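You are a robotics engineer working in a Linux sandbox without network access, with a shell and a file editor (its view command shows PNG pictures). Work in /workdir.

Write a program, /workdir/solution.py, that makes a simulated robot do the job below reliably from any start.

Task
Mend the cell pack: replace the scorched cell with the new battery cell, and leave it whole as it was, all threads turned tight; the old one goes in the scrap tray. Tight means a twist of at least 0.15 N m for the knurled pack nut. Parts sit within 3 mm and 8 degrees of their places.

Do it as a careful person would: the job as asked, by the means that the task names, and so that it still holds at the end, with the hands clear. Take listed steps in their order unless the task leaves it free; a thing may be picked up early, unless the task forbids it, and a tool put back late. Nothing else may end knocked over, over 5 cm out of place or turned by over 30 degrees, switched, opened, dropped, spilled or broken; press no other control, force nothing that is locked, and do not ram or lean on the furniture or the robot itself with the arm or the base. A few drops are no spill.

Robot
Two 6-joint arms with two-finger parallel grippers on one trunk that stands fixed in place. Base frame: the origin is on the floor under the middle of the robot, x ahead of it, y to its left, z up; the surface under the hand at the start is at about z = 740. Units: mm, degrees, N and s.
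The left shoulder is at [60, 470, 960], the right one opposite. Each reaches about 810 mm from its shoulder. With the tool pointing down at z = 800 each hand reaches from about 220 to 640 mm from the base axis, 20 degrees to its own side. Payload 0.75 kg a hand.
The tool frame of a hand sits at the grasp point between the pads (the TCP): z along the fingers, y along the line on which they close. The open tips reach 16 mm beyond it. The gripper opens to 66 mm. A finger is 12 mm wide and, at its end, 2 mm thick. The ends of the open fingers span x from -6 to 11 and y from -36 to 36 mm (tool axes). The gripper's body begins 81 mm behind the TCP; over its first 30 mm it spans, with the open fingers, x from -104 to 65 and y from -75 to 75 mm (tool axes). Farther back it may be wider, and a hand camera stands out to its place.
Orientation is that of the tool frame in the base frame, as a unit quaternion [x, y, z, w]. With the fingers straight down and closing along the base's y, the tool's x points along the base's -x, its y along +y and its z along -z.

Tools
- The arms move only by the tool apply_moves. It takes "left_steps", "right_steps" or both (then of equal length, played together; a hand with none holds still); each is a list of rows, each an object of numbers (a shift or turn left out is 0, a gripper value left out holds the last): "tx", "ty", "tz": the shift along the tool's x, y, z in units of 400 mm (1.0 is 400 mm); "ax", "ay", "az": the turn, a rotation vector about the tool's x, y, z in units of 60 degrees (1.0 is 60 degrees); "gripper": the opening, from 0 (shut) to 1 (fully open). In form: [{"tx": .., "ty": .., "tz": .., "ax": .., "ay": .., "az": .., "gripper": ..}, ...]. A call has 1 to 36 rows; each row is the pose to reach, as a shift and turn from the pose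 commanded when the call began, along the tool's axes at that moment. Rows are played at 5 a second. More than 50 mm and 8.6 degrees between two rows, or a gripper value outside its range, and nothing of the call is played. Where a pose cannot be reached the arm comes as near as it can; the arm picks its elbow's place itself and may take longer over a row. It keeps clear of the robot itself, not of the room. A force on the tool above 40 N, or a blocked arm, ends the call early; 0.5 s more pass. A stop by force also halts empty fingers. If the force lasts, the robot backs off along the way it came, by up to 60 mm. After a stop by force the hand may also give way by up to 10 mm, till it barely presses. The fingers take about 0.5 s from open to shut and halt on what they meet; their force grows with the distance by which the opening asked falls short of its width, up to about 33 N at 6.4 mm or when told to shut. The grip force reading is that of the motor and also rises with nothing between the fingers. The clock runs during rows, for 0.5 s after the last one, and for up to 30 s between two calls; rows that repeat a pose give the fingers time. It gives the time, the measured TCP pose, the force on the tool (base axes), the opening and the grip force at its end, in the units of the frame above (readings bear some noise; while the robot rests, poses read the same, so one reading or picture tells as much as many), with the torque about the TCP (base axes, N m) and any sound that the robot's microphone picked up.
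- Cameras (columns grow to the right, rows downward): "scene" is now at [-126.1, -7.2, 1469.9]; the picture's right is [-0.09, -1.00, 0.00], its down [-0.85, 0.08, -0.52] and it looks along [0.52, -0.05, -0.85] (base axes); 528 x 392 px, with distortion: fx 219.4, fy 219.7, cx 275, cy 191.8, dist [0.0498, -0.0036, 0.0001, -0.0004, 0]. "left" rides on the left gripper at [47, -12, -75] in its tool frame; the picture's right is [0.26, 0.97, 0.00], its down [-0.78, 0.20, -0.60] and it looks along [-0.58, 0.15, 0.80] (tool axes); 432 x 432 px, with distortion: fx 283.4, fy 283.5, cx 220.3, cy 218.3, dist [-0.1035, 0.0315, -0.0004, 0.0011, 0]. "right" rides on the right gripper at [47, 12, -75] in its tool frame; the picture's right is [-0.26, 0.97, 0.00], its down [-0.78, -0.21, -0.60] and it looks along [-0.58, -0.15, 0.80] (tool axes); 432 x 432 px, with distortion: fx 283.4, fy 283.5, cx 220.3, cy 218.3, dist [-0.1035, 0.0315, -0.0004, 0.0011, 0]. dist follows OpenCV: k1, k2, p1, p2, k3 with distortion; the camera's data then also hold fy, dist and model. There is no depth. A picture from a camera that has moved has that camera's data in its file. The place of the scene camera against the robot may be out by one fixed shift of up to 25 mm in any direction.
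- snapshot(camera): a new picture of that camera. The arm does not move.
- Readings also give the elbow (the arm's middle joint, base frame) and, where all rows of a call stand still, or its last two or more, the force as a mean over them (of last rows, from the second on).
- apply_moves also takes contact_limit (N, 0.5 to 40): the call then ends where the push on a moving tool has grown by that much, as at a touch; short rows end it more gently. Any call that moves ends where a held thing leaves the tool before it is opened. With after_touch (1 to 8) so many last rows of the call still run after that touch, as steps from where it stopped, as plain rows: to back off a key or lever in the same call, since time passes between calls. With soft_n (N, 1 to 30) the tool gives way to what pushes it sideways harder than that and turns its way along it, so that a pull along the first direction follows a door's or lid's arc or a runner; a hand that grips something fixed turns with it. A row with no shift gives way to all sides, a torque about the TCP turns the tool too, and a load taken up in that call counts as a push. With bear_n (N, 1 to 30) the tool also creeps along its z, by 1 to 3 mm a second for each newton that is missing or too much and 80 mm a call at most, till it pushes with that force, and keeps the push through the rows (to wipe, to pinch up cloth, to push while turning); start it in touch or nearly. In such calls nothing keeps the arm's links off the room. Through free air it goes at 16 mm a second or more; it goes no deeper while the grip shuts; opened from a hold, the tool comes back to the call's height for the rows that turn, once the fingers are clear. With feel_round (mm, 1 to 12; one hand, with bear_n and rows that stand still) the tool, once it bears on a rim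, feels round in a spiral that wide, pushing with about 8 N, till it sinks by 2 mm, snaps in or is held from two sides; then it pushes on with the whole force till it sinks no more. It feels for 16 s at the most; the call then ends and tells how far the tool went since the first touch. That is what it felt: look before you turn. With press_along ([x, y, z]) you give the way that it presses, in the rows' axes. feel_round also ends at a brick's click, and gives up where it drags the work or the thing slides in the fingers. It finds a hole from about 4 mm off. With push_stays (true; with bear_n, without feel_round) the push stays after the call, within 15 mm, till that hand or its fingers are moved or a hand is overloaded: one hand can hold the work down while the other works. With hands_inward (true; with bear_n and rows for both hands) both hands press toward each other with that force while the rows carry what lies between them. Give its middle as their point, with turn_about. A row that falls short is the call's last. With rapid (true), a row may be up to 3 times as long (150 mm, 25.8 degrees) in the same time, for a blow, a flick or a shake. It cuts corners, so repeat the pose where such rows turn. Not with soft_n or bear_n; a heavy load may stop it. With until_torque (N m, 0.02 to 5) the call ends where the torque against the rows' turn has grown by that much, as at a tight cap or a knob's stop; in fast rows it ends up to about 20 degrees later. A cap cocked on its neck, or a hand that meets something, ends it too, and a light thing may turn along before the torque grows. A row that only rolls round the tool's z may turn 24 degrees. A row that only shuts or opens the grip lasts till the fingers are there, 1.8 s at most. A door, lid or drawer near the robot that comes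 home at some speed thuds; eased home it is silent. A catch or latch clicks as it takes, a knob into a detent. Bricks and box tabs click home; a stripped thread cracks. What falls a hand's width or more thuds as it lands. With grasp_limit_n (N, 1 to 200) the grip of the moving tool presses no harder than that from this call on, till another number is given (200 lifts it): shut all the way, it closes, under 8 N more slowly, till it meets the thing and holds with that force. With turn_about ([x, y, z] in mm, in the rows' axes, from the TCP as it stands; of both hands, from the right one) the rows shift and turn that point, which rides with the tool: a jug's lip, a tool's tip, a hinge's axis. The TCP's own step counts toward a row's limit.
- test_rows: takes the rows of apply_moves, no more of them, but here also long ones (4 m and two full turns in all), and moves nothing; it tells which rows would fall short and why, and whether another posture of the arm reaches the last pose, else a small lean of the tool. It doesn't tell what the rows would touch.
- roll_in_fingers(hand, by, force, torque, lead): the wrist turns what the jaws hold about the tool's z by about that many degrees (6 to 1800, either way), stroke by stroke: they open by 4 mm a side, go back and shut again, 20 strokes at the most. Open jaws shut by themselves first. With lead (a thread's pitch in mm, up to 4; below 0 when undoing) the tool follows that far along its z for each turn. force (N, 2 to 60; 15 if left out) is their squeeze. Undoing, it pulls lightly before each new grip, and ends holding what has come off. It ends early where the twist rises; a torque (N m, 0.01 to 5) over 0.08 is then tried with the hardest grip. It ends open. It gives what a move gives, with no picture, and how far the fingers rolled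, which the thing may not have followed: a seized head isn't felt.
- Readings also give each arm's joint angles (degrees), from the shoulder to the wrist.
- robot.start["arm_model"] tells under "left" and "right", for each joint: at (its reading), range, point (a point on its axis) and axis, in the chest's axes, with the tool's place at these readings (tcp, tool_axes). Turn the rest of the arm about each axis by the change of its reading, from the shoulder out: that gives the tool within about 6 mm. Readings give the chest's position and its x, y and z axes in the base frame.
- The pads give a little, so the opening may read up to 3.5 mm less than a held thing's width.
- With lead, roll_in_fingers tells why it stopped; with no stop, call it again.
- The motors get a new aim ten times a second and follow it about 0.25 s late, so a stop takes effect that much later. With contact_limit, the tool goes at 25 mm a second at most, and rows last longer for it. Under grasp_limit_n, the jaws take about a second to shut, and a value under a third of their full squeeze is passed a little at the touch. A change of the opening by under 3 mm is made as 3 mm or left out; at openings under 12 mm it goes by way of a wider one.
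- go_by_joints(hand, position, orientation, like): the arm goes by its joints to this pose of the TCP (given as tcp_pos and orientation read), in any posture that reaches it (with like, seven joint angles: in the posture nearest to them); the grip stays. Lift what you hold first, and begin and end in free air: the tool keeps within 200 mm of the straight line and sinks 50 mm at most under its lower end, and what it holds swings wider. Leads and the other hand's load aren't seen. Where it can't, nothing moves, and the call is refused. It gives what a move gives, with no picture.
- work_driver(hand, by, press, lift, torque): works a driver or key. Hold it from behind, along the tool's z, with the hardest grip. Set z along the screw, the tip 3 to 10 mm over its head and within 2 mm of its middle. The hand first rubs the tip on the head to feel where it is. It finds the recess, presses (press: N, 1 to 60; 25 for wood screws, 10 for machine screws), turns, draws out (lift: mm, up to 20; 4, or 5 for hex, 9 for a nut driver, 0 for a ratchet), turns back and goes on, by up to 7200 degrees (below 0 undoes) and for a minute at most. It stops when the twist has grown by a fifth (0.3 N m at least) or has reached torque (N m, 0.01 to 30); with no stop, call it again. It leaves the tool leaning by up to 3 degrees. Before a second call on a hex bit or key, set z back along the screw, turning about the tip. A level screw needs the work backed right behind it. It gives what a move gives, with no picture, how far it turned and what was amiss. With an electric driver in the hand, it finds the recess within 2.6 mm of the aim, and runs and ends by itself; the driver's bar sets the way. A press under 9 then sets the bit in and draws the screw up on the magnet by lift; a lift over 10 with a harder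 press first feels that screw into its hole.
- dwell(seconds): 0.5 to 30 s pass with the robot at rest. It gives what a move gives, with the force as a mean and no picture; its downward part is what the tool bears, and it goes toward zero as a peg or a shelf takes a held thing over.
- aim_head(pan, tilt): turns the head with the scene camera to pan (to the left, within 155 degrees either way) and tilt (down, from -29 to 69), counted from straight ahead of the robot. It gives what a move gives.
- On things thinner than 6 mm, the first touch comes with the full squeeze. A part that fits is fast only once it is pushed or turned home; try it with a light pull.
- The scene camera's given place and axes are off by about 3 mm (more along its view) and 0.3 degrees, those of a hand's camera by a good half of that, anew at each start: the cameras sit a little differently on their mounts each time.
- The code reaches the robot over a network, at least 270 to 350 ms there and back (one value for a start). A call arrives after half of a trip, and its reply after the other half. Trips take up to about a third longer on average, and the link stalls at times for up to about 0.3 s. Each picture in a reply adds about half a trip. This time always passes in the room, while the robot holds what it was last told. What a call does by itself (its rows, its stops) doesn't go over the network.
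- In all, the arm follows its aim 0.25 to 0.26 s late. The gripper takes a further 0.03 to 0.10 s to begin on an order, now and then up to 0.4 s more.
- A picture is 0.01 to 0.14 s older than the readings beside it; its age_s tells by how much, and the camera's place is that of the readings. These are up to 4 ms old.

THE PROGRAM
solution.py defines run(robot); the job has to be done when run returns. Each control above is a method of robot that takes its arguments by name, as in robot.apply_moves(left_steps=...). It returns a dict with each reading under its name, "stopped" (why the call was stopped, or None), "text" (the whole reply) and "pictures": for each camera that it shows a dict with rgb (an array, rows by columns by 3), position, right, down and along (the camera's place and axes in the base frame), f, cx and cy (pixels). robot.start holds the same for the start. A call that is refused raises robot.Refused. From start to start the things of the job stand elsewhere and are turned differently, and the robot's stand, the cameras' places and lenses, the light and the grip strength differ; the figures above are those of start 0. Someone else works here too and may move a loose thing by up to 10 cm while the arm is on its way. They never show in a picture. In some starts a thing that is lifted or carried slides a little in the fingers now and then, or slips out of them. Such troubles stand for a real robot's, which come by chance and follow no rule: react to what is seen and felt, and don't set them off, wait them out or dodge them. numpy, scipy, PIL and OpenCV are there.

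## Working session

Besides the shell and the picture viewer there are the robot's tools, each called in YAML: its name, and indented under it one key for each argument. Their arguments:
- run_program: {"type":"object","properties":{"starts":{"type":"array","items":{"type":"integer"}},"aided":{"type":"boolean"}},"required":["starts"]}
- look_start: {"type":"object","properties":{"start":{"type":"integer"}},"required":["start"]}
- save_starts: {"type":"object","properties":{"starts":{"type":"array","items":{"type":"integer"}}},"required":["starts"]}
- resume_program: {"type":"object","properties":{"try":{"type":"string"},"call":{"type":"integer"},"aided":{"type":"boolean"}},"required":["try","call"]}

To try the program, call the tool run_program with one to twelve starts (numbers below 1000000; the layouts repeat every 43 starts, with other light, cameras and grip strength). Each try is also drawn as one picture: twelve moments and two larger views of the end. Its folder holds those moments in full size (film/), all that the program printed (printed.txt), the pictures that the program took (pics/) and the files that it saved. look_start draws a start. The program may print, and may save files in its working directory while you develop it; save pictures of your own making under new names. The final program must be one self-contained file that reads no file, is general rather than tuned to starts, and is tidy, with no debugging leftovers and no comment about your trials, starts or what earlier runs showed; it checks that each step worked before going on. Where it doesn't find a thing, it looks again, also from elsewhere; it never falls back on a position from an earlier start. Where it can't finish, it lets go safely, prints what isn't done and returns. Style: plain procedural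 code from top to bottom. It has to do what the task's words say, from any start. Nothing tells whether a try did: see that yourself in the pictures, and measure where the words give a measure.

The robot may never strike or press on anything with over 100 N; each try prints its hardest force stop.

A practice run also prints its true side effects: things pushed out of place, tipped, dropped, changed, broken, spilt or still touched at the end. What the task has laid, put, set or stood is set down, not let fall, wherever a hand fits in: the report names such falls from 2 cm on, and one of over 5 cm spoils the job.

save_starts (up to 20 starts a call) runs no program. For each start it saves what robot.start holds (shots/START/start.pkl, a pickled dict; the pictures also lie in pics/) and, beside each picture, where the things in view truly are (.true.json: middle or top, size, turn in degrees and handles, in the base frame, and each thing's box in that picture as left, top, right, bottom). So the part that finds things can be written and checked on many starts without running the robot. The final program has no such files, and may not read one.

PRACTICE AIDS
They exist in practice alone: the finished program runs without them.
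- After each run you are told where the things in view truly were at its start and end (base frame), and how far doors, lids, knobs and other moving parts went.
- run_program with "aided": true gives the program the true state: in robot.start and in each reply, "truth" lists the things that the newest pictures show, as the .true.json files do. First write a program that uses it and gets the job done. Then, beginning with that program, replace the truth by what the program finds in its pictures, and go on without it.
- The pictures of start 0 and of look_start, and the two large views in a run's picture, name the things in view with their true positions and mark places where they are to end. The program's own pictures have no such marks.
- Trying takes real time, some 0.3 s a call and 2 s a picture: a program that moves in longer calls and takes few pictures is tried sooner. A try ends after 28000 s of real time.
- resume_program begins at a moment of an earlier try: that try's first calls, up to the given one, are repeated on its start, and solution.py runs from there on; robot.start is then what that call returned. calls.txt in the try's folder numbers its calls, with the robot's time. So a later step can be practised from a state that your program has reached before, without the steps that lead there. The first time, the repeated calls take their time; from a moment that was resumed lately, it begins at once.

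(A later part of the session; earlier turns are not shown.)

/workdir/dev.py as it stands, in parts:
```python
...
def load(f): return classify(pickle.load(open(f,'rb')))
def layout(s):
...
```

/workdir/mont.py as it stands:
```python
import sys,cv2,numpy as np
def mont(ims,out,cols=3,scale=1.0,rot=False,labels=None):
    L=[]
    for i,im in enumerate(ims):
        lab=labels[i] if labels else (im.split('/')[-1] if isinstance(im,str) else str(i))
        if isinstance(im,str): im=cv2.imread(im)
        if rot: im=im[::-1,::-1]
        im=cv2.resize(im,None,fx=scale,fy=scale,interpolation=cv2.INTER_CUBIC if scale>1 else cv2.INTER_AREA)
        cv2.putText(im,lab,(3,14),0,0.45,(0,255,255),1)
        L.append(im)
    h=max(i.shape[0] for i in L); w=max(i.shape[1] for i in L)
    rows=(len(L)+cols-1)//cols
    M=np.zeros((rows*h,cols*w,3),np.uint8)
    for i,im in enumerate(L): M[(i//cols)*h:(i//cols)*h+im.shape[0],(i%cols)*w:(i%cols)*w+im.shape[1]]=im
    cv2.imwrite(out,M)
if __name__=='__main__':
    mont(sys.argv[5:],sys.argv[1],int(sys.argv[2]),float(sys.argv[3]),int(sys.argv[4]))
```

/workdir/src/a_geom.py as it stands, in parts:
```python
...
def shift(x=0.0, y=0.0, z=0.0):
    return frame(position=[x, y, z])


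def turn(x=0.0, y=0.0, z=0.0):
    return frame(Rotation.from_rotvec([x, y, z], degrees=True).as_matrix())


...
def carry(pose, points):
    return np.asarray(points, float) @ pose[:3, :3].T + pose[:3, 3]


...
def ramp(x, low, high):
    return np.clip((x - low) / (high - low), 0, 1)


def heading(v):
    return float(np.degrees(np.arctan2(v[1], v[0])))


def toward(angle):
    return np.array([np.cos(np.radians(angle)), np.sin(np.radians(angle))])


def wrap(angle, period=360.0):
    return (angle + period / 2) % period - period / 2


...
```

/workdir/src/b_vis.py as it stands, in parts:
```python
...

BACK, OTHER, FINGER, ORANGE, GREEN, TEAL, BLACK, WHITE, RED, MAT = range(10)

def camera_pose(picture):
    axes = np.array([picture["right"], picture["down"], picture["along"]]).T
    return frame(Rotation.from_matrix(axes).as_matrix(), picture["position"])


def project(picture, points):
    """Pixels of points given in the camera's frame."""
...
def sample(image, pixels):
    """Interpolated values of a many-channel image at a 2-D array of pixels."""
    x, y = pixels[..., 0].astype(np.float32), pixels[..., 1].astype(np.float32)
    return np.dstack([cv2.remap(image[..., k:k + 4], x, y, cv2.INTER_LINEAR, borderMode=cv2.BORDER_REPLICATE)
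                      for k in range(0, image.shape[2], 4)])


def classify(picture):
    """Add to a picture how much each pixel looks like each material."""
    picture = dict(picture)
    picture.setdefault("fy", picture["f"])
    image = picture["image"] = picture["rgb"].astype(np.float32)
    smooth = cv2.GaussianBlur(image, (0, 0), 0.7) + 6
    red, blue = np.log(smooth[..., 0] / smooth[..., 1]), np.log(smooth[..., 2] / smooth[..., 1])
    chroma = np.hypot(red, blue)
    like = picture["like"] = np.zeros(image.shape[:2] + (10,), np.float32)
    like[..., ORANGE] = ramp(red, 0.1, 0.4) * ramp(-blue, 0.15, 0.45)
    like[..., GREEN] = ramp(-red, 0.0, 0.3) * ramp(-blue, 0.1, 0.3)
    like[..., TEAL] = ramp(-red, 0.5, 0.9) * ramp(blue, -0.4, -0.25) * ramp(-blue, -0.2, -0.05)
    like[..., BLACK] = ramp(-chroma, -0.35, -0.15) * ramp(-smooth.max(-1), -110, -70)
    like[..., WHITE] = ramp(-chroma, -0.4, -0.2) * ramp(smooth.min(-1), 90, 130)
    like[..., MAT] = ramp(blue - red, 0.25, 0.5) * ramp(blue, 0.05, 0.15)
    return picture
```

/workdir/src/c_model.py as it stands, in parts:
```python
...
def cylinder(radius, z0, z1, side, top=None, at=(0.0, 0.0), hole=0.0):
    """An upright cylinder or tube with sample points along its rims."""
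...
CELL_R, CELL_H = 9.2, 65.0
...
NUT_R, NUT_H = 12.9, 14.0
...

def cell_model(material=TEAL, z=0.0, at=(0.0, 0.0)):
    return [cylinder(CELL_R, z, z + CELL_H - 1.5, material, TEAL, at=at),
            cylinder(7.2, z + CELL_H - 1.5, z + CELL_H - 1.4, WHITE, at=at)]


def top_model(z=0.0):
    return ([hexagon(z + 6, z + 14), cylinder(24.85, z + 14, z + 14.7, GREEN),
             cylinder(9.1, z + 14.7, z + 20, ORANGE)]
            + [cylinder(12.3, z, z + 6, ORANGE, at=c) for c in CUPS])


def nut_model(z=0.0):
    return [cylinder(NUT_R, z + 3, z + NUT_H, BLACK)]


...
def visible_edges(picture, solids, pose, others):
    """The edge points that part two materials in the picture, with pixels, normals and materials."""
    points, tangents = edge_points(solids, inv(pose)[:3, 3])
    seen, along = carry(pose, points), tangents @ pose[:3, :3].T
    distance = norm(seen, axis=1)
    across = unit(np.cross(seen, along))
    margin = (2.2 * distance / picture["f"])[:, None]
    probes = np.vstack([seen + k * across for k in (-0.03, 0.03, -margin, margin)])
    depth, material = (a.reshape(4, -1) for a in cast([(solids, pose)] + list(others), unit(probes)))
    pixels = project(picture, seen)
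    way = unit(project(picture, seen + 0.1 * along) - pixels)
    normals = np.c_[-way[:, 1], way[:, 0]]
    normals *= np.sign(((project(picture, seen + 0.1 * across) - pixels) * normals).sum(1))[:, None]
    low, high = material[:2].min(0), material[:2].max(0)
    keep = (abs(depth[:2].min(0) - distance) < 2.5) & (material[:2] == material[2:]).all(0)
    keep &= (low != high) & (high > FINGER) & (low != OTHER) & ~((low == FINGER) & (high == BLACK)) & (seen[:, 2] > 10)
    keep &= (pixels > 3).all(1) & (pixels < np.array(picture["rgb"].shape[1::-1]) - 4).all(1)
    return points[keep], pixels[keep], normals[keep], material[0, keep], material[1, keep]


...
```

```bash
cd /workdir && cp -r src src_old && python3 - <<'E'
s=open('src/b_vis.py').read()
s=s.replace("BACK, OTHER, FINGER, ORANGE, GREEN, TEAL, BLACK, WHITE, RED, MAT = range(10)",
"""BACK, SHINY, FINGER, ORANGE, GREEN, TEAL, GREY, BLACK, WHITE, RED, MAT = range(11)
HUES = {MAT: (136, 0.2), TEAL: (177, 0.35), GREEN: (217, 0.1), ORANGE: (309, 0.2), RED: (358, 0.35)}""")
i=s.index("def classify")
s=s[:i]+'''def classify(picture):
    """Add to a picture how much each pixel looks like each material; the mat sets the white balance."""
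    picture = dict(picture)
    picture.setdefault("fy", picture["f"])
    image = picture["image"] = picture["rgb"].astype(np.float32)
    level = np.log(cv2.GaussianBlur(image, (0, 0), 0.7) + 6)
    level[..., [0, 2]] -= level[..., 1:2]
    mat = (level[..., 2] - level[..., 0] > 0.3) & (level[..., 2] > 0.08) & (level[..., 1] > 3.8)
    level -= np.median(level[mat], 0) - [-0.33, 0, 0.32] if mat.sum() > 500 else [0, 4.7, 0]
    red, bright, blue = np.moveaxis(level, 2, 0)
    chroma, hue = np.hypot(red, blue), np.degrees(np.arctan2(blue, red))
    like = picture["like"] = np.zeros(image.shape[:2] + (MAT + 1,), np.float32)
    for material, (middle, least) in HUES.items():
        like[..., material] = ramp(chroma, least, least + 0.2) * ramp(abs(wrap(hue - middle)), 27, 15)
    like[..., MAT] *= ramp(bright, -1.0, -0.65)
    like[..., GREY] = np.maximum(ramp(chroma, 0.3, 0.12), ramp(bright, -0.8, -1.2) * ramp(blue, -0.25, -0.1))
    like[..., BLACK] = like[..., GREY] * ramp(bright, -0.1, -0.5)
    like[..., WHITE] = ramp(chroma, 0.35, 0.15) * ramp(bright, -0.05, 0.25)
    return picture


'''
open('src/b_vis.py','w').write(s)
s=open('src/c_model.py').read()
s=s.replace("OTHER","SHINY").replace("(high == BLACK)","(high == GREY)").replace("z + NUT_H, BLACK)","z + NUT_H, GREY)")
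i=s.index("def cell_model"); j=s.index("def top_model")
s=s[:i]+'''def cell_model(side=TEAL, z=0.0, at=(0.0, 0.0)):
    return [cylinder(CELL_R, z, z + CELL_H - 1.5, side, TEAL, at=at),
            cylinder(7.2, z + CELL_H - 1.5, z + CELL_H - 1.4, WHITE, at=at)]


def scorched_model(side=GREY, z=0.0, at=(0.0, 0.0)):
    return [cylinder(CELL_R, z, z + CELL_H - 1.5, side, GREY, at=at)]


'''+s[j:]
open('src/c_model.py','w').write(s)
E
cat > src/e_find.py <<'E'
# ---------------------------------------------------------------- finding things

def grid(*axes):
    return np.stack(np.meshgrid(*axes, indexing="ij"), -1).reshape(-1, len(axes)).astype(float)


def ring(radius, z, count=8):
    return np.array([[*radius * toward(360 * k / count), z] for k in range(count)])


def rim(x, y, z):
    return np.vstack([grid([-x, x], [-0.75 * y, 0, 0.75 * y], [z]), grid([-0.8 * x, 0, 0.8 * x], [-y, y], [z])])


def sheet(across, heights):
    """Points on the leaflet's face, which leans back from its foot."""
    points = grid(across, [0], heights)
    points[:, 1] = 0.5 * points[:, 2]
    return points


# For each thing: the least score, and (weight, material, points) that tell it from its surroundings.
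LOOKS = {
    "pack": (0.45, [(0.45, GREEN, ring(20, 82)), (0.2, ORANGE, ring(27, 81)), (0.2, ORANGE, ring(22, 8)),
                    (0.15, MAT, ring(55, 0)), (-0.5, GREEN, ring(38, 82))]),
    "open pack": (0.3, [(0.8, ORANGE, ring(25, 8, 12)), (0.2, MAT, ring(48, 0)), (-0.8, ORANGE, ring(42, 0)),
                        (-1.5, GREEN, ring(18, 15))]),
    "top": (0.5, [(0.45, GREEN, ring(21, 15)), (0.15, ORANGE, ring(27, 14)), (0.2, ORANGE, ring(6, 20)),
                  (0.2, MAT, ring(42, 7)), (-0.5, GREEN, ring(32, 14))]),
    "nut": (0.72, [(0.55, GREY, ring(9, 13)), (0.45, MAT, ring(22, 7, 12))]),
    "new": (0.3, [(0.5, WHITE, ring(4.8, 64, 6)), (0.35, TEAL, grid([0], [0], [8, 18, 28, 38])),
                  (0.15, MAT, ring(24, 20)), (-0.35, WHITE, ring(15, 64)), (-0.3, WHITE, ring(20, 0))]),
    "old": (0.65, [(0.35, GREY, ring(6, 64, 6)), (0.25, GREY, grid([0], [0], [8, 18, 28, 38])),
                   (0.2, MAT, ring(20, 64)), (0.2, MAT, ring(20, 0))]),
    "tray": (0.5, [(0.4, RED, grid([-40, 0, 40], [-25, 25], [20])), (0.6, RED, rim(63, 48, 33)),
                   (-0.6, RED, rim(80, 65, 25))]),
    "leaflet": (0.4, [(0.5, WHITE, sheet(range(-195, 196, 65), [7, 16])), (0.15, WHITE, sheet([-200, 200], [40, 90])),
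                      (0.35, MAT, grid(range(-195, 196, 65), [-12], [0])), (-0.15, WHITE, sheet([-228, 228], [30]))]),
}


def vote(picture, kind, places):
    """How much the picture looks like a thing standing at each place (x, y, heading)."""
    camera, score = inv(picture["pose"]), 0
    size = np.array(picture["rgb"].shape[1::-1])
    spin = np.exp(1j * np.radians(places[:, 2:]))
    for weight, material, points in LOOKS[kind][1]:
        flat = places[:, :1] + 1j * places[:, 1:2] + spin * (points[:, 0] + 1j * points[:, 1])
        seen = carry(camera, np.dstack([flat.real, flat.imag, 0 * flat.real + points[:, 2] + TABLE_Z]))
        pixels = np.rint(project(picture, seen)).clip(-1, size).astype(int)
        inside = ((pixels >= 0) & (pixels < size)).all(-1)
        pixels[~inside] = 0
        score += weight * (picture["like"][pixels[..., 1], pixels[..., 0], material] * inside).mean(1)
    return score


def spots(picture, kind, middle=(450.0, 0.0), reach=(320, 600), count=3):
    """The likeliest poses of a thing on the table about a place, best first."""
    step, turns = {"tray": (12, range(0, 180, 15)), "leaflet": (14, range(-170, -9, 4))}.get(kind, (3, [0]))
    places = grid(*[np.arange(m - r, m + r + 1, step) for m, r in zip(middle, reach)], turns)
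    score, poses = vote(picture, kind, places), []
    while len(poses) < count and score.max() > LOOKS[kind][0]:
        near = places[score.argmax()] + grid(*[np.linspace(-1, 1, 9)] * 3) * [step, step, np.ptp(turns[:2])]
        fine = vote(picture, kind, near)
        x, y, angle = near[fine > fine.max() - 0.02].mean(0)
        trace("spot", kind, x, y, angle, fine.max())
        poses.append(shift(x, y, TABLE_Z) @ turn(z=angle))
        score[norm(places[:, :2] - [x, y], axis=1) < 7 * step] = 0
    return poses


E
cat > x.py <<'E'
exec(open('dev.py').read())
def trace(*a): S.append(a[-1])
for r in sorted(glob.glob('runs/032_*'))+[f'shots/{s}' for s in range(40)]:
    if r[0]=='r': s=int(r[14:]); p=load(r+'/scene.pic')
    else: s=int(r[6:]); p=classify(pickle.load(open(r+'/start.pkl','rb'))['pictures']['scene'])
    p['pose']=camera_pose(p); L=layout(s); o=f'{r[0]}{s}'; t=time.time()
    for k in('pack','new','tray','leaflet'):
        S=[]; P=spots(p,k,count=2)
        if k not in L: o+=' | ?'; continue
        c,y=L[k]
        if k=='leaflet': c=c-96*toward(y+90)
        o+=' | '+(f"{P[0][0,3]-c[0]:.0f},{P[0][1,3]-c[1]:.0f}"+(f",{wrap(heading(P[0][:3,0])-y,180):.0f}" if k in('tray','leaflet') else '')+' '+'/'.join(f'{x*100:.0f}' for x in S) if P else '-')
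    print(o)
print(time.time()-t)
E
python3 x.py
```

```text
r12 | 2,-2 58 | 259,-107 56/54 | -3,2,0 100 | -6,-1,0 99/88
r14 | - | -1,-9 91/56 | -7,-8,0 100 | -10,-10,1 95/77
r15 | -6,5 46 | -10,4 98/55 | -12,8,-0 100 | -17,3,-0 91/78
r2 | -6,-2 51 | -10,-2 95/55 | -12,4,-1 100 | -16,-3,0 96/88
r22 | - | 0,-4 98/55 | -3,-2,2 100 | -2,-5,-0 82/84
r23 | - | -13,3 97/47 | -18,6,-1 100 | -18,1,0 99/79
r28 | 2,-6 53 | 1,-8 95/52 | 0,-4,0 100 | ?
r3 | -0,5 59 | -1,3 88/56 | -6,8,-1 100 | -10,9,1 96/88
r31 | 5,4 51 | 2,3 96/54 | -3,4,-0 100 | 1,-8,0 94/78
r5 | 4,-3 57/47 | 3,-5 97/56 | 1,-3,-1 100 | 11,-10,0 83/74
r6 | -18,-9 56 | -14,-2 89/55 | -15,-3,0 100 | -19,-3,-2 95/87
r8 | -11,3 63/49 | 286,-206 56/55 | -14,7,1 100 | -15,11,0 98/86
s0 | - | -6,-0 87/58 | -6,1,-1 100 | -7,-1,1 97/81
s1 | -2,5 53 | -5,1 98/51 | -7,8,1 100 | -9,2,1 91/78
s2 | -6,-2 52 | -10,-2 96/54 | -12,4,-1 100 | -13,-4,1 92/88
s3 | -0,5 59 | -0,2 90/59 | -6,8,-0 100 | 79,242,89 77/83
s4 | - | -5,1 89/55 | -6,1,-0 100 | -7,6,1 81/69
s5 | 4,-3 58/48 | 2,-5 98/56 | 1,-3,-0 100 | 11,-11,1 86/70
s6 | -13,-7 63 | -14,-2 89/51 | -15,-3,0 100 | -17,-3,-1 86/73
s7 | 2,4 50 | -3,3 92/50 | -4,8,-1 100 | -5,11,-0 93/78
s8 | -12,4 66 | 290,-281 65/60 | -14,7,0 100 | -15,-2,-0 90/86
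s9 | -10,-2 61 | -13,-4 93/56 | -13,0,0 100 | -17,-8,-1 98/82
s10 | - | -1,6 98/55 | -4,9,-0 100 | 103,-235,81 77/81
s11 | -21,-3 53 | -17,-6 93/57 | -22,2,0 100 | -28,-6,1 98/78
s12 | 2,-2 58 | 258,-81 56/54 | -3,2,-0 100 | 167,262,-77 88/77
s13 | 2,-1 48 | -5,-5 96/57 | -6,-1,0 100 | -10,-9,0 95/78
s14 | - | -1,-9 89/58 | -6,-7,1 100 | -10,-13,0 75/73
s15 | -7,5 46 | -10,4 98/53 | -11,8,1 100 | 123,-248,-84 78/66
s16 | - | -5,-2 98/54 | -10,5,0 100 | -11,-6,-0 89/78
s17 | -6,-7 49 | -11,-0 95/56 | -13,3,-1 100 | -18,3,0 96/76
s18 | -3,2 55 | -9,5 81/57 | -9,4,0 100 | 160,259,-79 93/97
s19 | -6,5 55 | -8,8 98/58 | -14,7,1 100 | -18,-6,2 70/64
s20 | -2,12 50 | -5,9 94/55 | -3,15,0 100 | -10,14,-0 100/78
s21 | 2,4 49 | -1,5 85/56 | -4,9,-1 100 | -9,-2,0 96/82
s22 | - | 0,-4 98/60 | -3,-3,1 99 | -2,-9,0 81/83
s23 | - | -13,3 97/53 | -18,6,0 100 | -19,3,0 96/78
s24 | -11,9 54 | -17,6 94/54 | -18,14,1 100 | ?
s25 | - | -2,-6 98/52 | -3,4,-0 100 | -35,112,-1 78/83
s26 | -10,-6 46 | -4,-4 83/56 | -12,-4,-6 88 | ?
s27 | - | -8,2 94/56 | -9,8,3 100 | 67,-200,16 62/58
s28 | 2,-6 52 | 2,-8 95/54 | 0,-4,-0 100 | ?
s29 | - | -6,-8 95/55 | -12,-6,-1 100 | -14,-4,-1 98/85
s30 | -14,-7 62 | -13,-5 97/62 | -15,-1,-1 100 | -20,-10,1 86/74
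s31 | 4,4 52 | 2,3 97/54 | -3,4,-0 100 | 0,-5,-1 99/76
s32 | 0,-1 60 | -0,3 97/56 | -4,6,-1 100 | -10,-7,0 93/78
s33 | -6,-3 49 | -8,-6 94/54 | -12,-5,-3 100 | -11,-7,-0 100/85
s34 | 3,0 58 | -2,-1 81/58 | -5,1,0 100 | -6,-3,0 91/95
s35 | -2,-6 49 | -6,-8 94/54 | -14,-2,4 95 | -8,-16,-0 100/84
s36 | - | -9,12 96/57 | -14,17,0 92 | -34,125,-0 78/75
s37 | 3,-8 56 | -1,-8 92/70 | -6,-4,-1 100 | -11,-31,-1 81/74
s38 | -11,-1 59 | -13,-1 96/60 | -12,3,-1 100 | -15,-10,-1 85/78
s39 | -6,-3 59 | -2,6 85/54 | -3,2,-0 100 | -1,5,0 84/90
1.1063096523284912
```

```bash
cd /workdir && cat >> dev.py <<'E'
def classes(p):
    col={ORANGE:(0,140,255),GREEN:(0,200,0),TEAL:(220,220,0),GREY:(90,90,90),WHITE:(160,160,160),RED:(0,0,255),MAT:(120,0,0)}
    return np.clip(sum(p['like'][...,k:k+1]*np.array(c) for k,c in col.items()),0,255).astype(np.uint8)
E
cat > y.py <<'E'
exec(open('dev.py').read())
A=[];B=[]
for s in (14,22,23,8,12):
    p=load(f'runs/032_start{s}/scene.pic'); L=layout(s); u=project(p,carry(inv(camera_pose(p)),[*L['pack' if s>12 else 'new'][0],790])).astype(int)
    for im,T in((p['rgb'][:,:,::-1],A),(classes(p),B)): T.append(cv2.resize(im[u[1]-24:u[1]+24,u[0]-20:u[0]+20],None,fx=6,fy=6,interpolation=0))
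cv2.imwrite('/tmp/m.png',np.vstack([np.hstack(A),np.hstack(B)]))
E
python3 y.py
```

```text
(no output)
```

View /tmp/m.png

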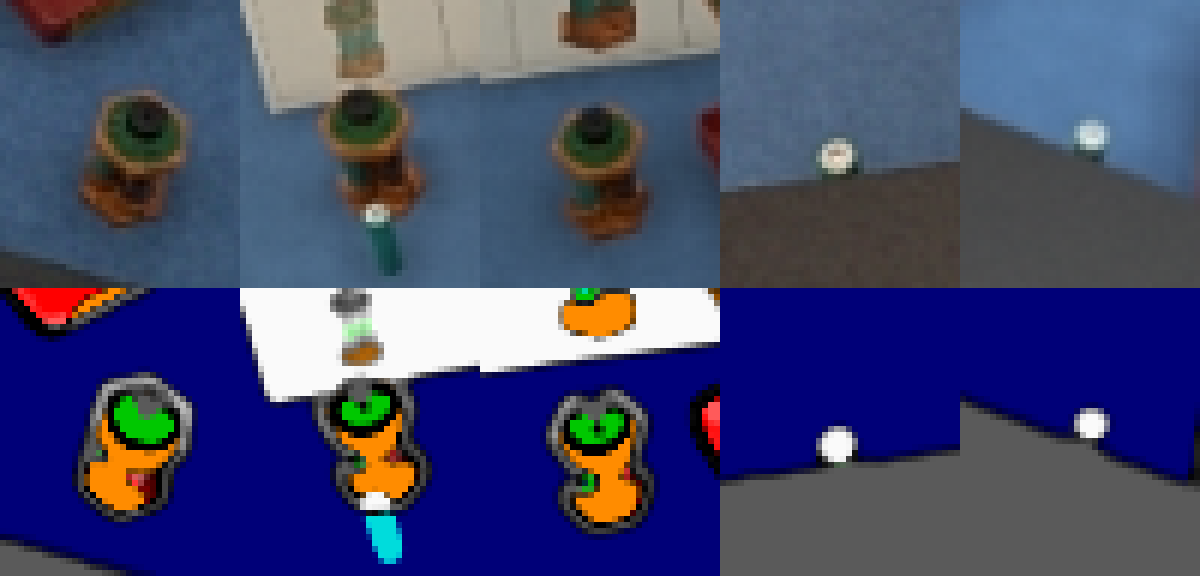

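```bash
cd /workdir && python3 - <<'E'
s=open('src/e_find.py').read()
i=s.index("LOOKS = {"); j=s.index("def vote")
s=s[:i]+'''LOOKS = {
    "pack": (0.45, [(0.45, GREEN, ring(17, 82)), (0.35, ORANGE, ring(22, 8)), (0.2, MAT, ring(55, 0)),
                    (-0.6, GREEN, ring(38, 82)), (-0.3, WHITE, ring(45, 0))]),
    "open pack": (0.3, [(0.8, ORANGE, ring(25, 8, 12)), (0.2, MAT, ring(48, 0)), (-0.8, ORANGE, ring(42, 0)),
                        (-1.5, GREEN, ring(18, 15)), (-0.3, WHITE, ring(45, 0))]),
    "top": (0.5, [(0.55, GREEN, ring(17, 15, 11)), (0.2, ORANGE, ring(6, 20)), (0.25, MAT, ring(44, 7)),
                  (-0.6, GREEN, ring(32, 14))]),
    "nut": (0.72, [(0.55, GREY, ring(9, 13)), (0.45, MAT, ring(22, 7, 12))]),
    "new": (0.5, [(0.45, WHITE, ring(4.8, 64, 6)), (0.3, TEAL, grid([0], [0], [8, 18, 28, 38])),
                  (0.25, MAT, ring(17, 64)), (-0.3, WHITE, ring(15, 64)), (-0.3, WHITE, ring(20, 0))]),
    "old": (0.65, [(0.35, GREY, ring(6, 64, 6)), (0.25, GREY, grid([0], [0], [8, 18, 28, 38])),
                   (0.2, MAT, ring(20, 64)), (0.2, MAT, ring(20, 0))]),
    "tray": (0.5, [(0.4, RED, grid([-40, 0, 40], [-25, 25], [20])), (0.6, RED, rim(63, 48, 33)),
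                   (-0.6, RED, rim(80, 65, 25))]),
    "leaflet": (0.4, [(0.4, WHITE, sheet(range(-195, 196, 65), [7, 16])), (0.1, WHITE, sheet([-200, 200], [40, 90])),
                      (0.3, MAT, grid(range(-195, 196, 65), [-12], [0])), (0.1, MAT, sheet([-228, 228], [20])),
                      (1.0, GREEN, sheet(range(-190, 191, 20), [60]))]),
}


'''+s[j:]
open('src/e_find.py','w').write(s)
E
python3 x.py | awk '{printf "%s    ",$0; if (NR%2==0) print ""}'
```

```text
r12 | 0,-4 79 | 3,-1 65 | -3,2,0 100 | -7,1,0 103/82    r14 | -1,-6 70 | -1,-10 89 | -7,-8,0 100 | -10,-7,1 100/87    
r15 | -10,6 64 | -10,5 97 | -12,8,-0 100 | -18,2,0 96/78    r2 | -11,-4 73 | -9,-2 94 | -12,4,-1 100 | -15,-0,0 100/81    
r22 | 3,-9 55 | -0,-4 82 | -3,-2,2 100 | -3,-3,-0 90/78    r23 | -8,2 68/46 | -13,3 96 | -18,6,-1 100 | -19,5,0 105/85    
r28 | 0,-7 72 | 1,-6 93 | 0,-4,0 100 | ?    r3 | -5,4 81 | -1,3 92 | -6,8,-1 100 | -11,13,0 106/87    
r31 | 3,5 72 | 2,2 93 | -3,4,-0 100 | -3,0,-1 99/85    r5 | 3,-4 84 | 2,-5 94 | 1,-3,-1 100 | 22,-20,-1 86/83    
r6 | -14,-8 87 | -15,-2 71 | -15,-3,0 100 | -21,2,-2 104/83    r8 | -13,3 84/47 | -10,2 61 | -14,7,1 100 | -15,11,-0 106/85    
s0 | -4,-2 65 | -3,-1 87 | -6,1,-1 100 | -7,4,0 100/81    s1 | -7,5 79 | -5,-0 96 | -7,8,1 100 | -12,10,-1 99/80    
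s2 | -11,-4 73/49 | -10,-2 95 | -12,4,-1 100 | -14,-3,0 100/80    s3 | -5,4 82 | -0,2 93 | -6,8,-0 100 | -9,3,0 87/73    
s4 | 1,3 60 | -5,2 87 | -6,1,-0 100 | -9,10,0 95/78    s5 | 3,-4 84 | 2,-5 94 | 1,-3,-0 100 | 21,-20,-1 87/83    
s6 | -14,-8 87 | -14,-3 71 | -15,-3,0 100 | -22,2,-2 100/81    s7 | 1,7 72 | -2,3 89 | -4,8,-1 100 | -7,7,-0 100/82    
s8 | -14,3 85/47 | -10,1 61/58 | -14,7,0 100 | -16,2,-1 91/75    s9 | -13,-1 77 | -13,-3 90 | -13,0,0 100 | -17,-9,-1 100/81    
s10 | 1,6 62 | -1,6 95 | -4,9,-0 100 | -7,-29,-0 83/83    s11 | -18,-4 83 | -17,-6 92 | -22,2,0 100 | -28,-4,0 98/79    
s12 | -0,-3 80 | 3,-1 64 | -3,2,-0 100 | 169,262,-76 81/76    s13 | -1,-4 69 | -5,-5 95 | -6,-1,0 100 | -9,-3,-0 101/86    
s14 | 1,-8 71 | -1,-10 88 | -6,-7,1 100 | -15,-12,-2 82/76    s15 | -9,3 64 | -10,5 97 | -11,8,1 100 | -13,8,0 82/72    
s16 | -6,-6 67/46 | -5,-2 96 | -10,5,0 100 | -12,1,0 95/82    s17 | -10,-5 78/48 | -10,-0 94 | -13,3,-1 100 | -18,6,-0 102/83    
s18 | -7,0 78 | -6,6 81 | -9,4,0 100 | -16,10,-5 98/80    s19 | -9,4 78 | -7,9 95 | -14,7,1 100 | -20,-7,1 72/71    
s20 | -5,12 75 | -5,8 93 | -3,15,0 100 | -11,13,0 103/82    s21 | -4,6 70 | -1,7 88 | -4,9,-1 100 | -10,-1,-0 97/77    
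s22 | 4,-9 54 | -0,-4 82 | -3,-3,1 99 | -2,-11,0 86/74    s23 | -9,2 67/46 | -13,3 96 | -18,6,0 100 | -22,-1,1 98/81    
s24 | -14,11 76 | -17,6 94 | -18,14,1 100 | ?    s25 | -0,-6 63 | -2,-7 93 | -3,4,-0 100 | -14,-9,-5 94/79    
s26 | -7,-4 75 | -4,-8 80 | -12,-4,-6 88 | ?    s27 | -7,3 65 | -8,1 92 | -9,8,3 100 | -62,-73,33 75/75    
s28 | 0,-7 72 | 2,-6 93 | 0,-4,-0 100 | ?    s29 | -0,-10 55 | -6,-8 93 | -12,-6,-1 100 | -14,-3,-1 100/79    
s30 | -18,-7 87/50 | -13,-6 96 | -15,-1,-1 100 | -26,-17,-1 85/68    s31 | 3,5 72 | 2,2 93 | -3,4,-0 100 | -2,-2,-0 103/85    
s32 | -4,1 83 | 1,4 92 | -4,6,-1 100 | -9,-8,2 91/78    s33 | -5,-6 75 | -8,-6 93 | -12,-5,-3 100 | -14,-3,-1 106/85    
s34 | -7,-3 86 | -2,-1 85 | -5,1,0 100 | -9,6,1 94/81    s35 | -5,-8 66 | -5,-10 94 | -14,-2,4 95 | -13,-8,-1 103/86    
s36 | -3,13 62 | -9,12 95 | -14,17,0 92 | 167,-29,-86 76/73    s37 | -4,-9 85 | -4,-13 80 | -6,-4,-1 100 | -12,-29,-0 87/85    
s38 | -13,-0 84/48 | -13,-1 94 | -12,3,-1 100 | -16,-13,-2 86/74    s39 | -2,-2 84/47 | -3,7 74 | -3,2,-0 100 | -2,3,1 89/78    
1.402660608291626    
```

```bash
cd /workdir && cat > y.py <<'E'
exec(open('dev.py').read())
p=load('runs/028_start1/top1.pic'); a,s,k=pickle.load(open('runs/028_start1/top.pkl','rb'))
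S=inv(k['G']@shift(z=2.6))@k['A']@shift(z=67); K,q,n=fit(p,top_model(),inv(a['left']['mount'])@S,p['fingers'],pivot=14); print(q,n)
g=grid(np.arange(-30,30,.1),np.arange(-30,30,.1),[15.5]).reshape(600,600,3).transpose(1,0,2)
im=sample(p['image'],project(p,carry(K,g)))[:,:,::-1].astype(np.uint8).copy()
for v in range(0,600,50): im[v,::4]=255; im[::4,v]=255
# deck edge from two cameras
L=[im]
for s in (8,12):
    p=load(f'runs/032_start{s}/scene.pic'); g=grid(np.arange(450,-150,-1.),np.arange(400,-200,-1.),[830]).reshape(600,600,3)
    im=sample(p['image'],project(p,carry(inv(camera_pose(p)),g)))[:,:,::-1].astype(np.uint8).copy(); im[280,::4]=255; L.append(im)
cv2.imwrite('/tmp/m.png',np.hstack(L))
E
python3 y.py; grep -h "out of reach\|clear of\|itself" runs/0*/o.txt runs/0*/printed.txt | cut -c1-330 | sort -u -k5 | head -8
```

```text
0.9173228346456693 233
['stopped', 'text', 'time', 'left_tcp_pos', 'left_orientation', 'left_wrist_force', 'left_moment', 'left_width', 'left_gripper_force', 'left_joint angles', 'left_elbow', 'left hand out of reach, approached as far as the arm can', 'right_tcp_pos', 'right_orientation', 'right_wrist_force', 'right_moment', 'right_width', 'right_gri
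140.7   # 22 apply_moves None ['left hand out of reach, approached as far as the arm can: row 1 (row 1: joint 6 at its end (1 is at the shoulder); short by 1.0 mm and 9.0 degrees)']
592.2   # 51 apply_moves None ['left hand out of reach, approached as far as the arm can: row 11 (row 11: joint 2 at its end (1 is at the shoulder); short by 3.0 mm and 2.0 degrees)', 'stops so far: 1, the hardest at 46 N']
208.3   # 62 apply_moves None ['left hand out of reach, approached as far as the arm can: row 3 (row 3: joint 6 at its end (1 is at the shoulder); short by 1.0 mm and 10.0 degrees)']
161.2   # 33 apply_moves None ['left hand out of reach, approached as far as the arm can: row 3 (row 3: joint 6 at its end (1 is at the shoulder); short by 1.0 mm and 11.0 degrees)']
176.1   # 42 apply_moves None ['left hand out of reach, approached as far as the arm can: row 3 (row 3: joint 6 at its end (1 is at the shoulder); short by 2.0 mm and 11.0 degrees)']
567.9   # 34 apply_moves None ['left hand out of reach, approached as far as the arm can: row 6 (row 6: joint 2 at its end (1 is at the shoulder); short by 9.0 mm and 3.0 degrees)']
left hand out of reach, approached as far as the arm can: row 3 (row 3: the arm would meet the robot's body; short by 10.0 mm and 6.0 degrees)
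```

View /tmp/m.png

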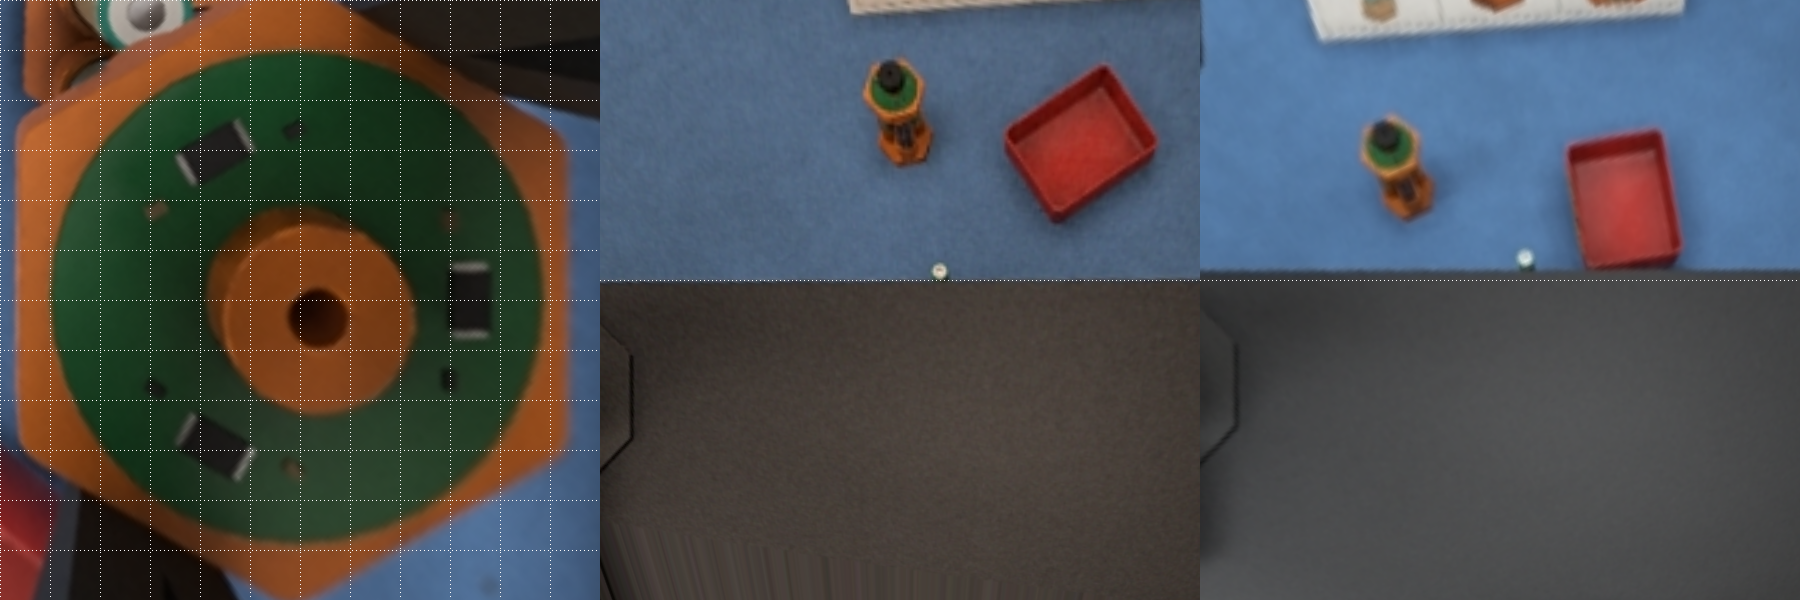

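```bash
cd /workdir && cat > y.py <<'E'
exec(open('dev.py').read())
def trace(*a): pass
for s in (8,12,3):
    L=layout(s); rows=[]
    for n in('scene','cell'):
        p=load(f'runs/032_start{s}/{n}.pic'); p.setdefault('pose',camera_pose(p))
        c=spots(p,'new',L['new'][0],(60,60))[0]; C=shift(*L['new'][0]-c[:2,3])@p['pose']; o=[]
        for z in (760,780,800,820,840,860):
            xs=np.arange(100,230,.5); g=grid(xs,[L['new'][0][1]-45],[z])[None]
            m=sample(p['like'],project(p,carry(inv(C),g)))[0,:,MAT]; o.append(xs[np.argmax(m>.5)])
        print(s,n,C[:3,3],np.array(o))
E
python3 y.py
```

```text
8 scene [-112.97  -12.55 1473.9 ] [212.5 203.5 194.5 185.5 176.  167. ]
8 cell [171.78  97.79 980.13] [180.  179.5 178.5 178.  177.  176.5]
12 scene [-137.9    32.95 1466.8 ] [214.5 204.5 194.5 184.5 174.5 164.5]
12 cell [167.98 106.99 979.75] [182.5 181.  179.5 178.  176.  174.5]
3 scene [-122.76  -21.36 1473.9 ] [212.  203.  193.5 184.  175.  165.5]
3 cell [193.35 169.13 987.71] [177.5 179.5 181.  183.  185.  202. ]
```

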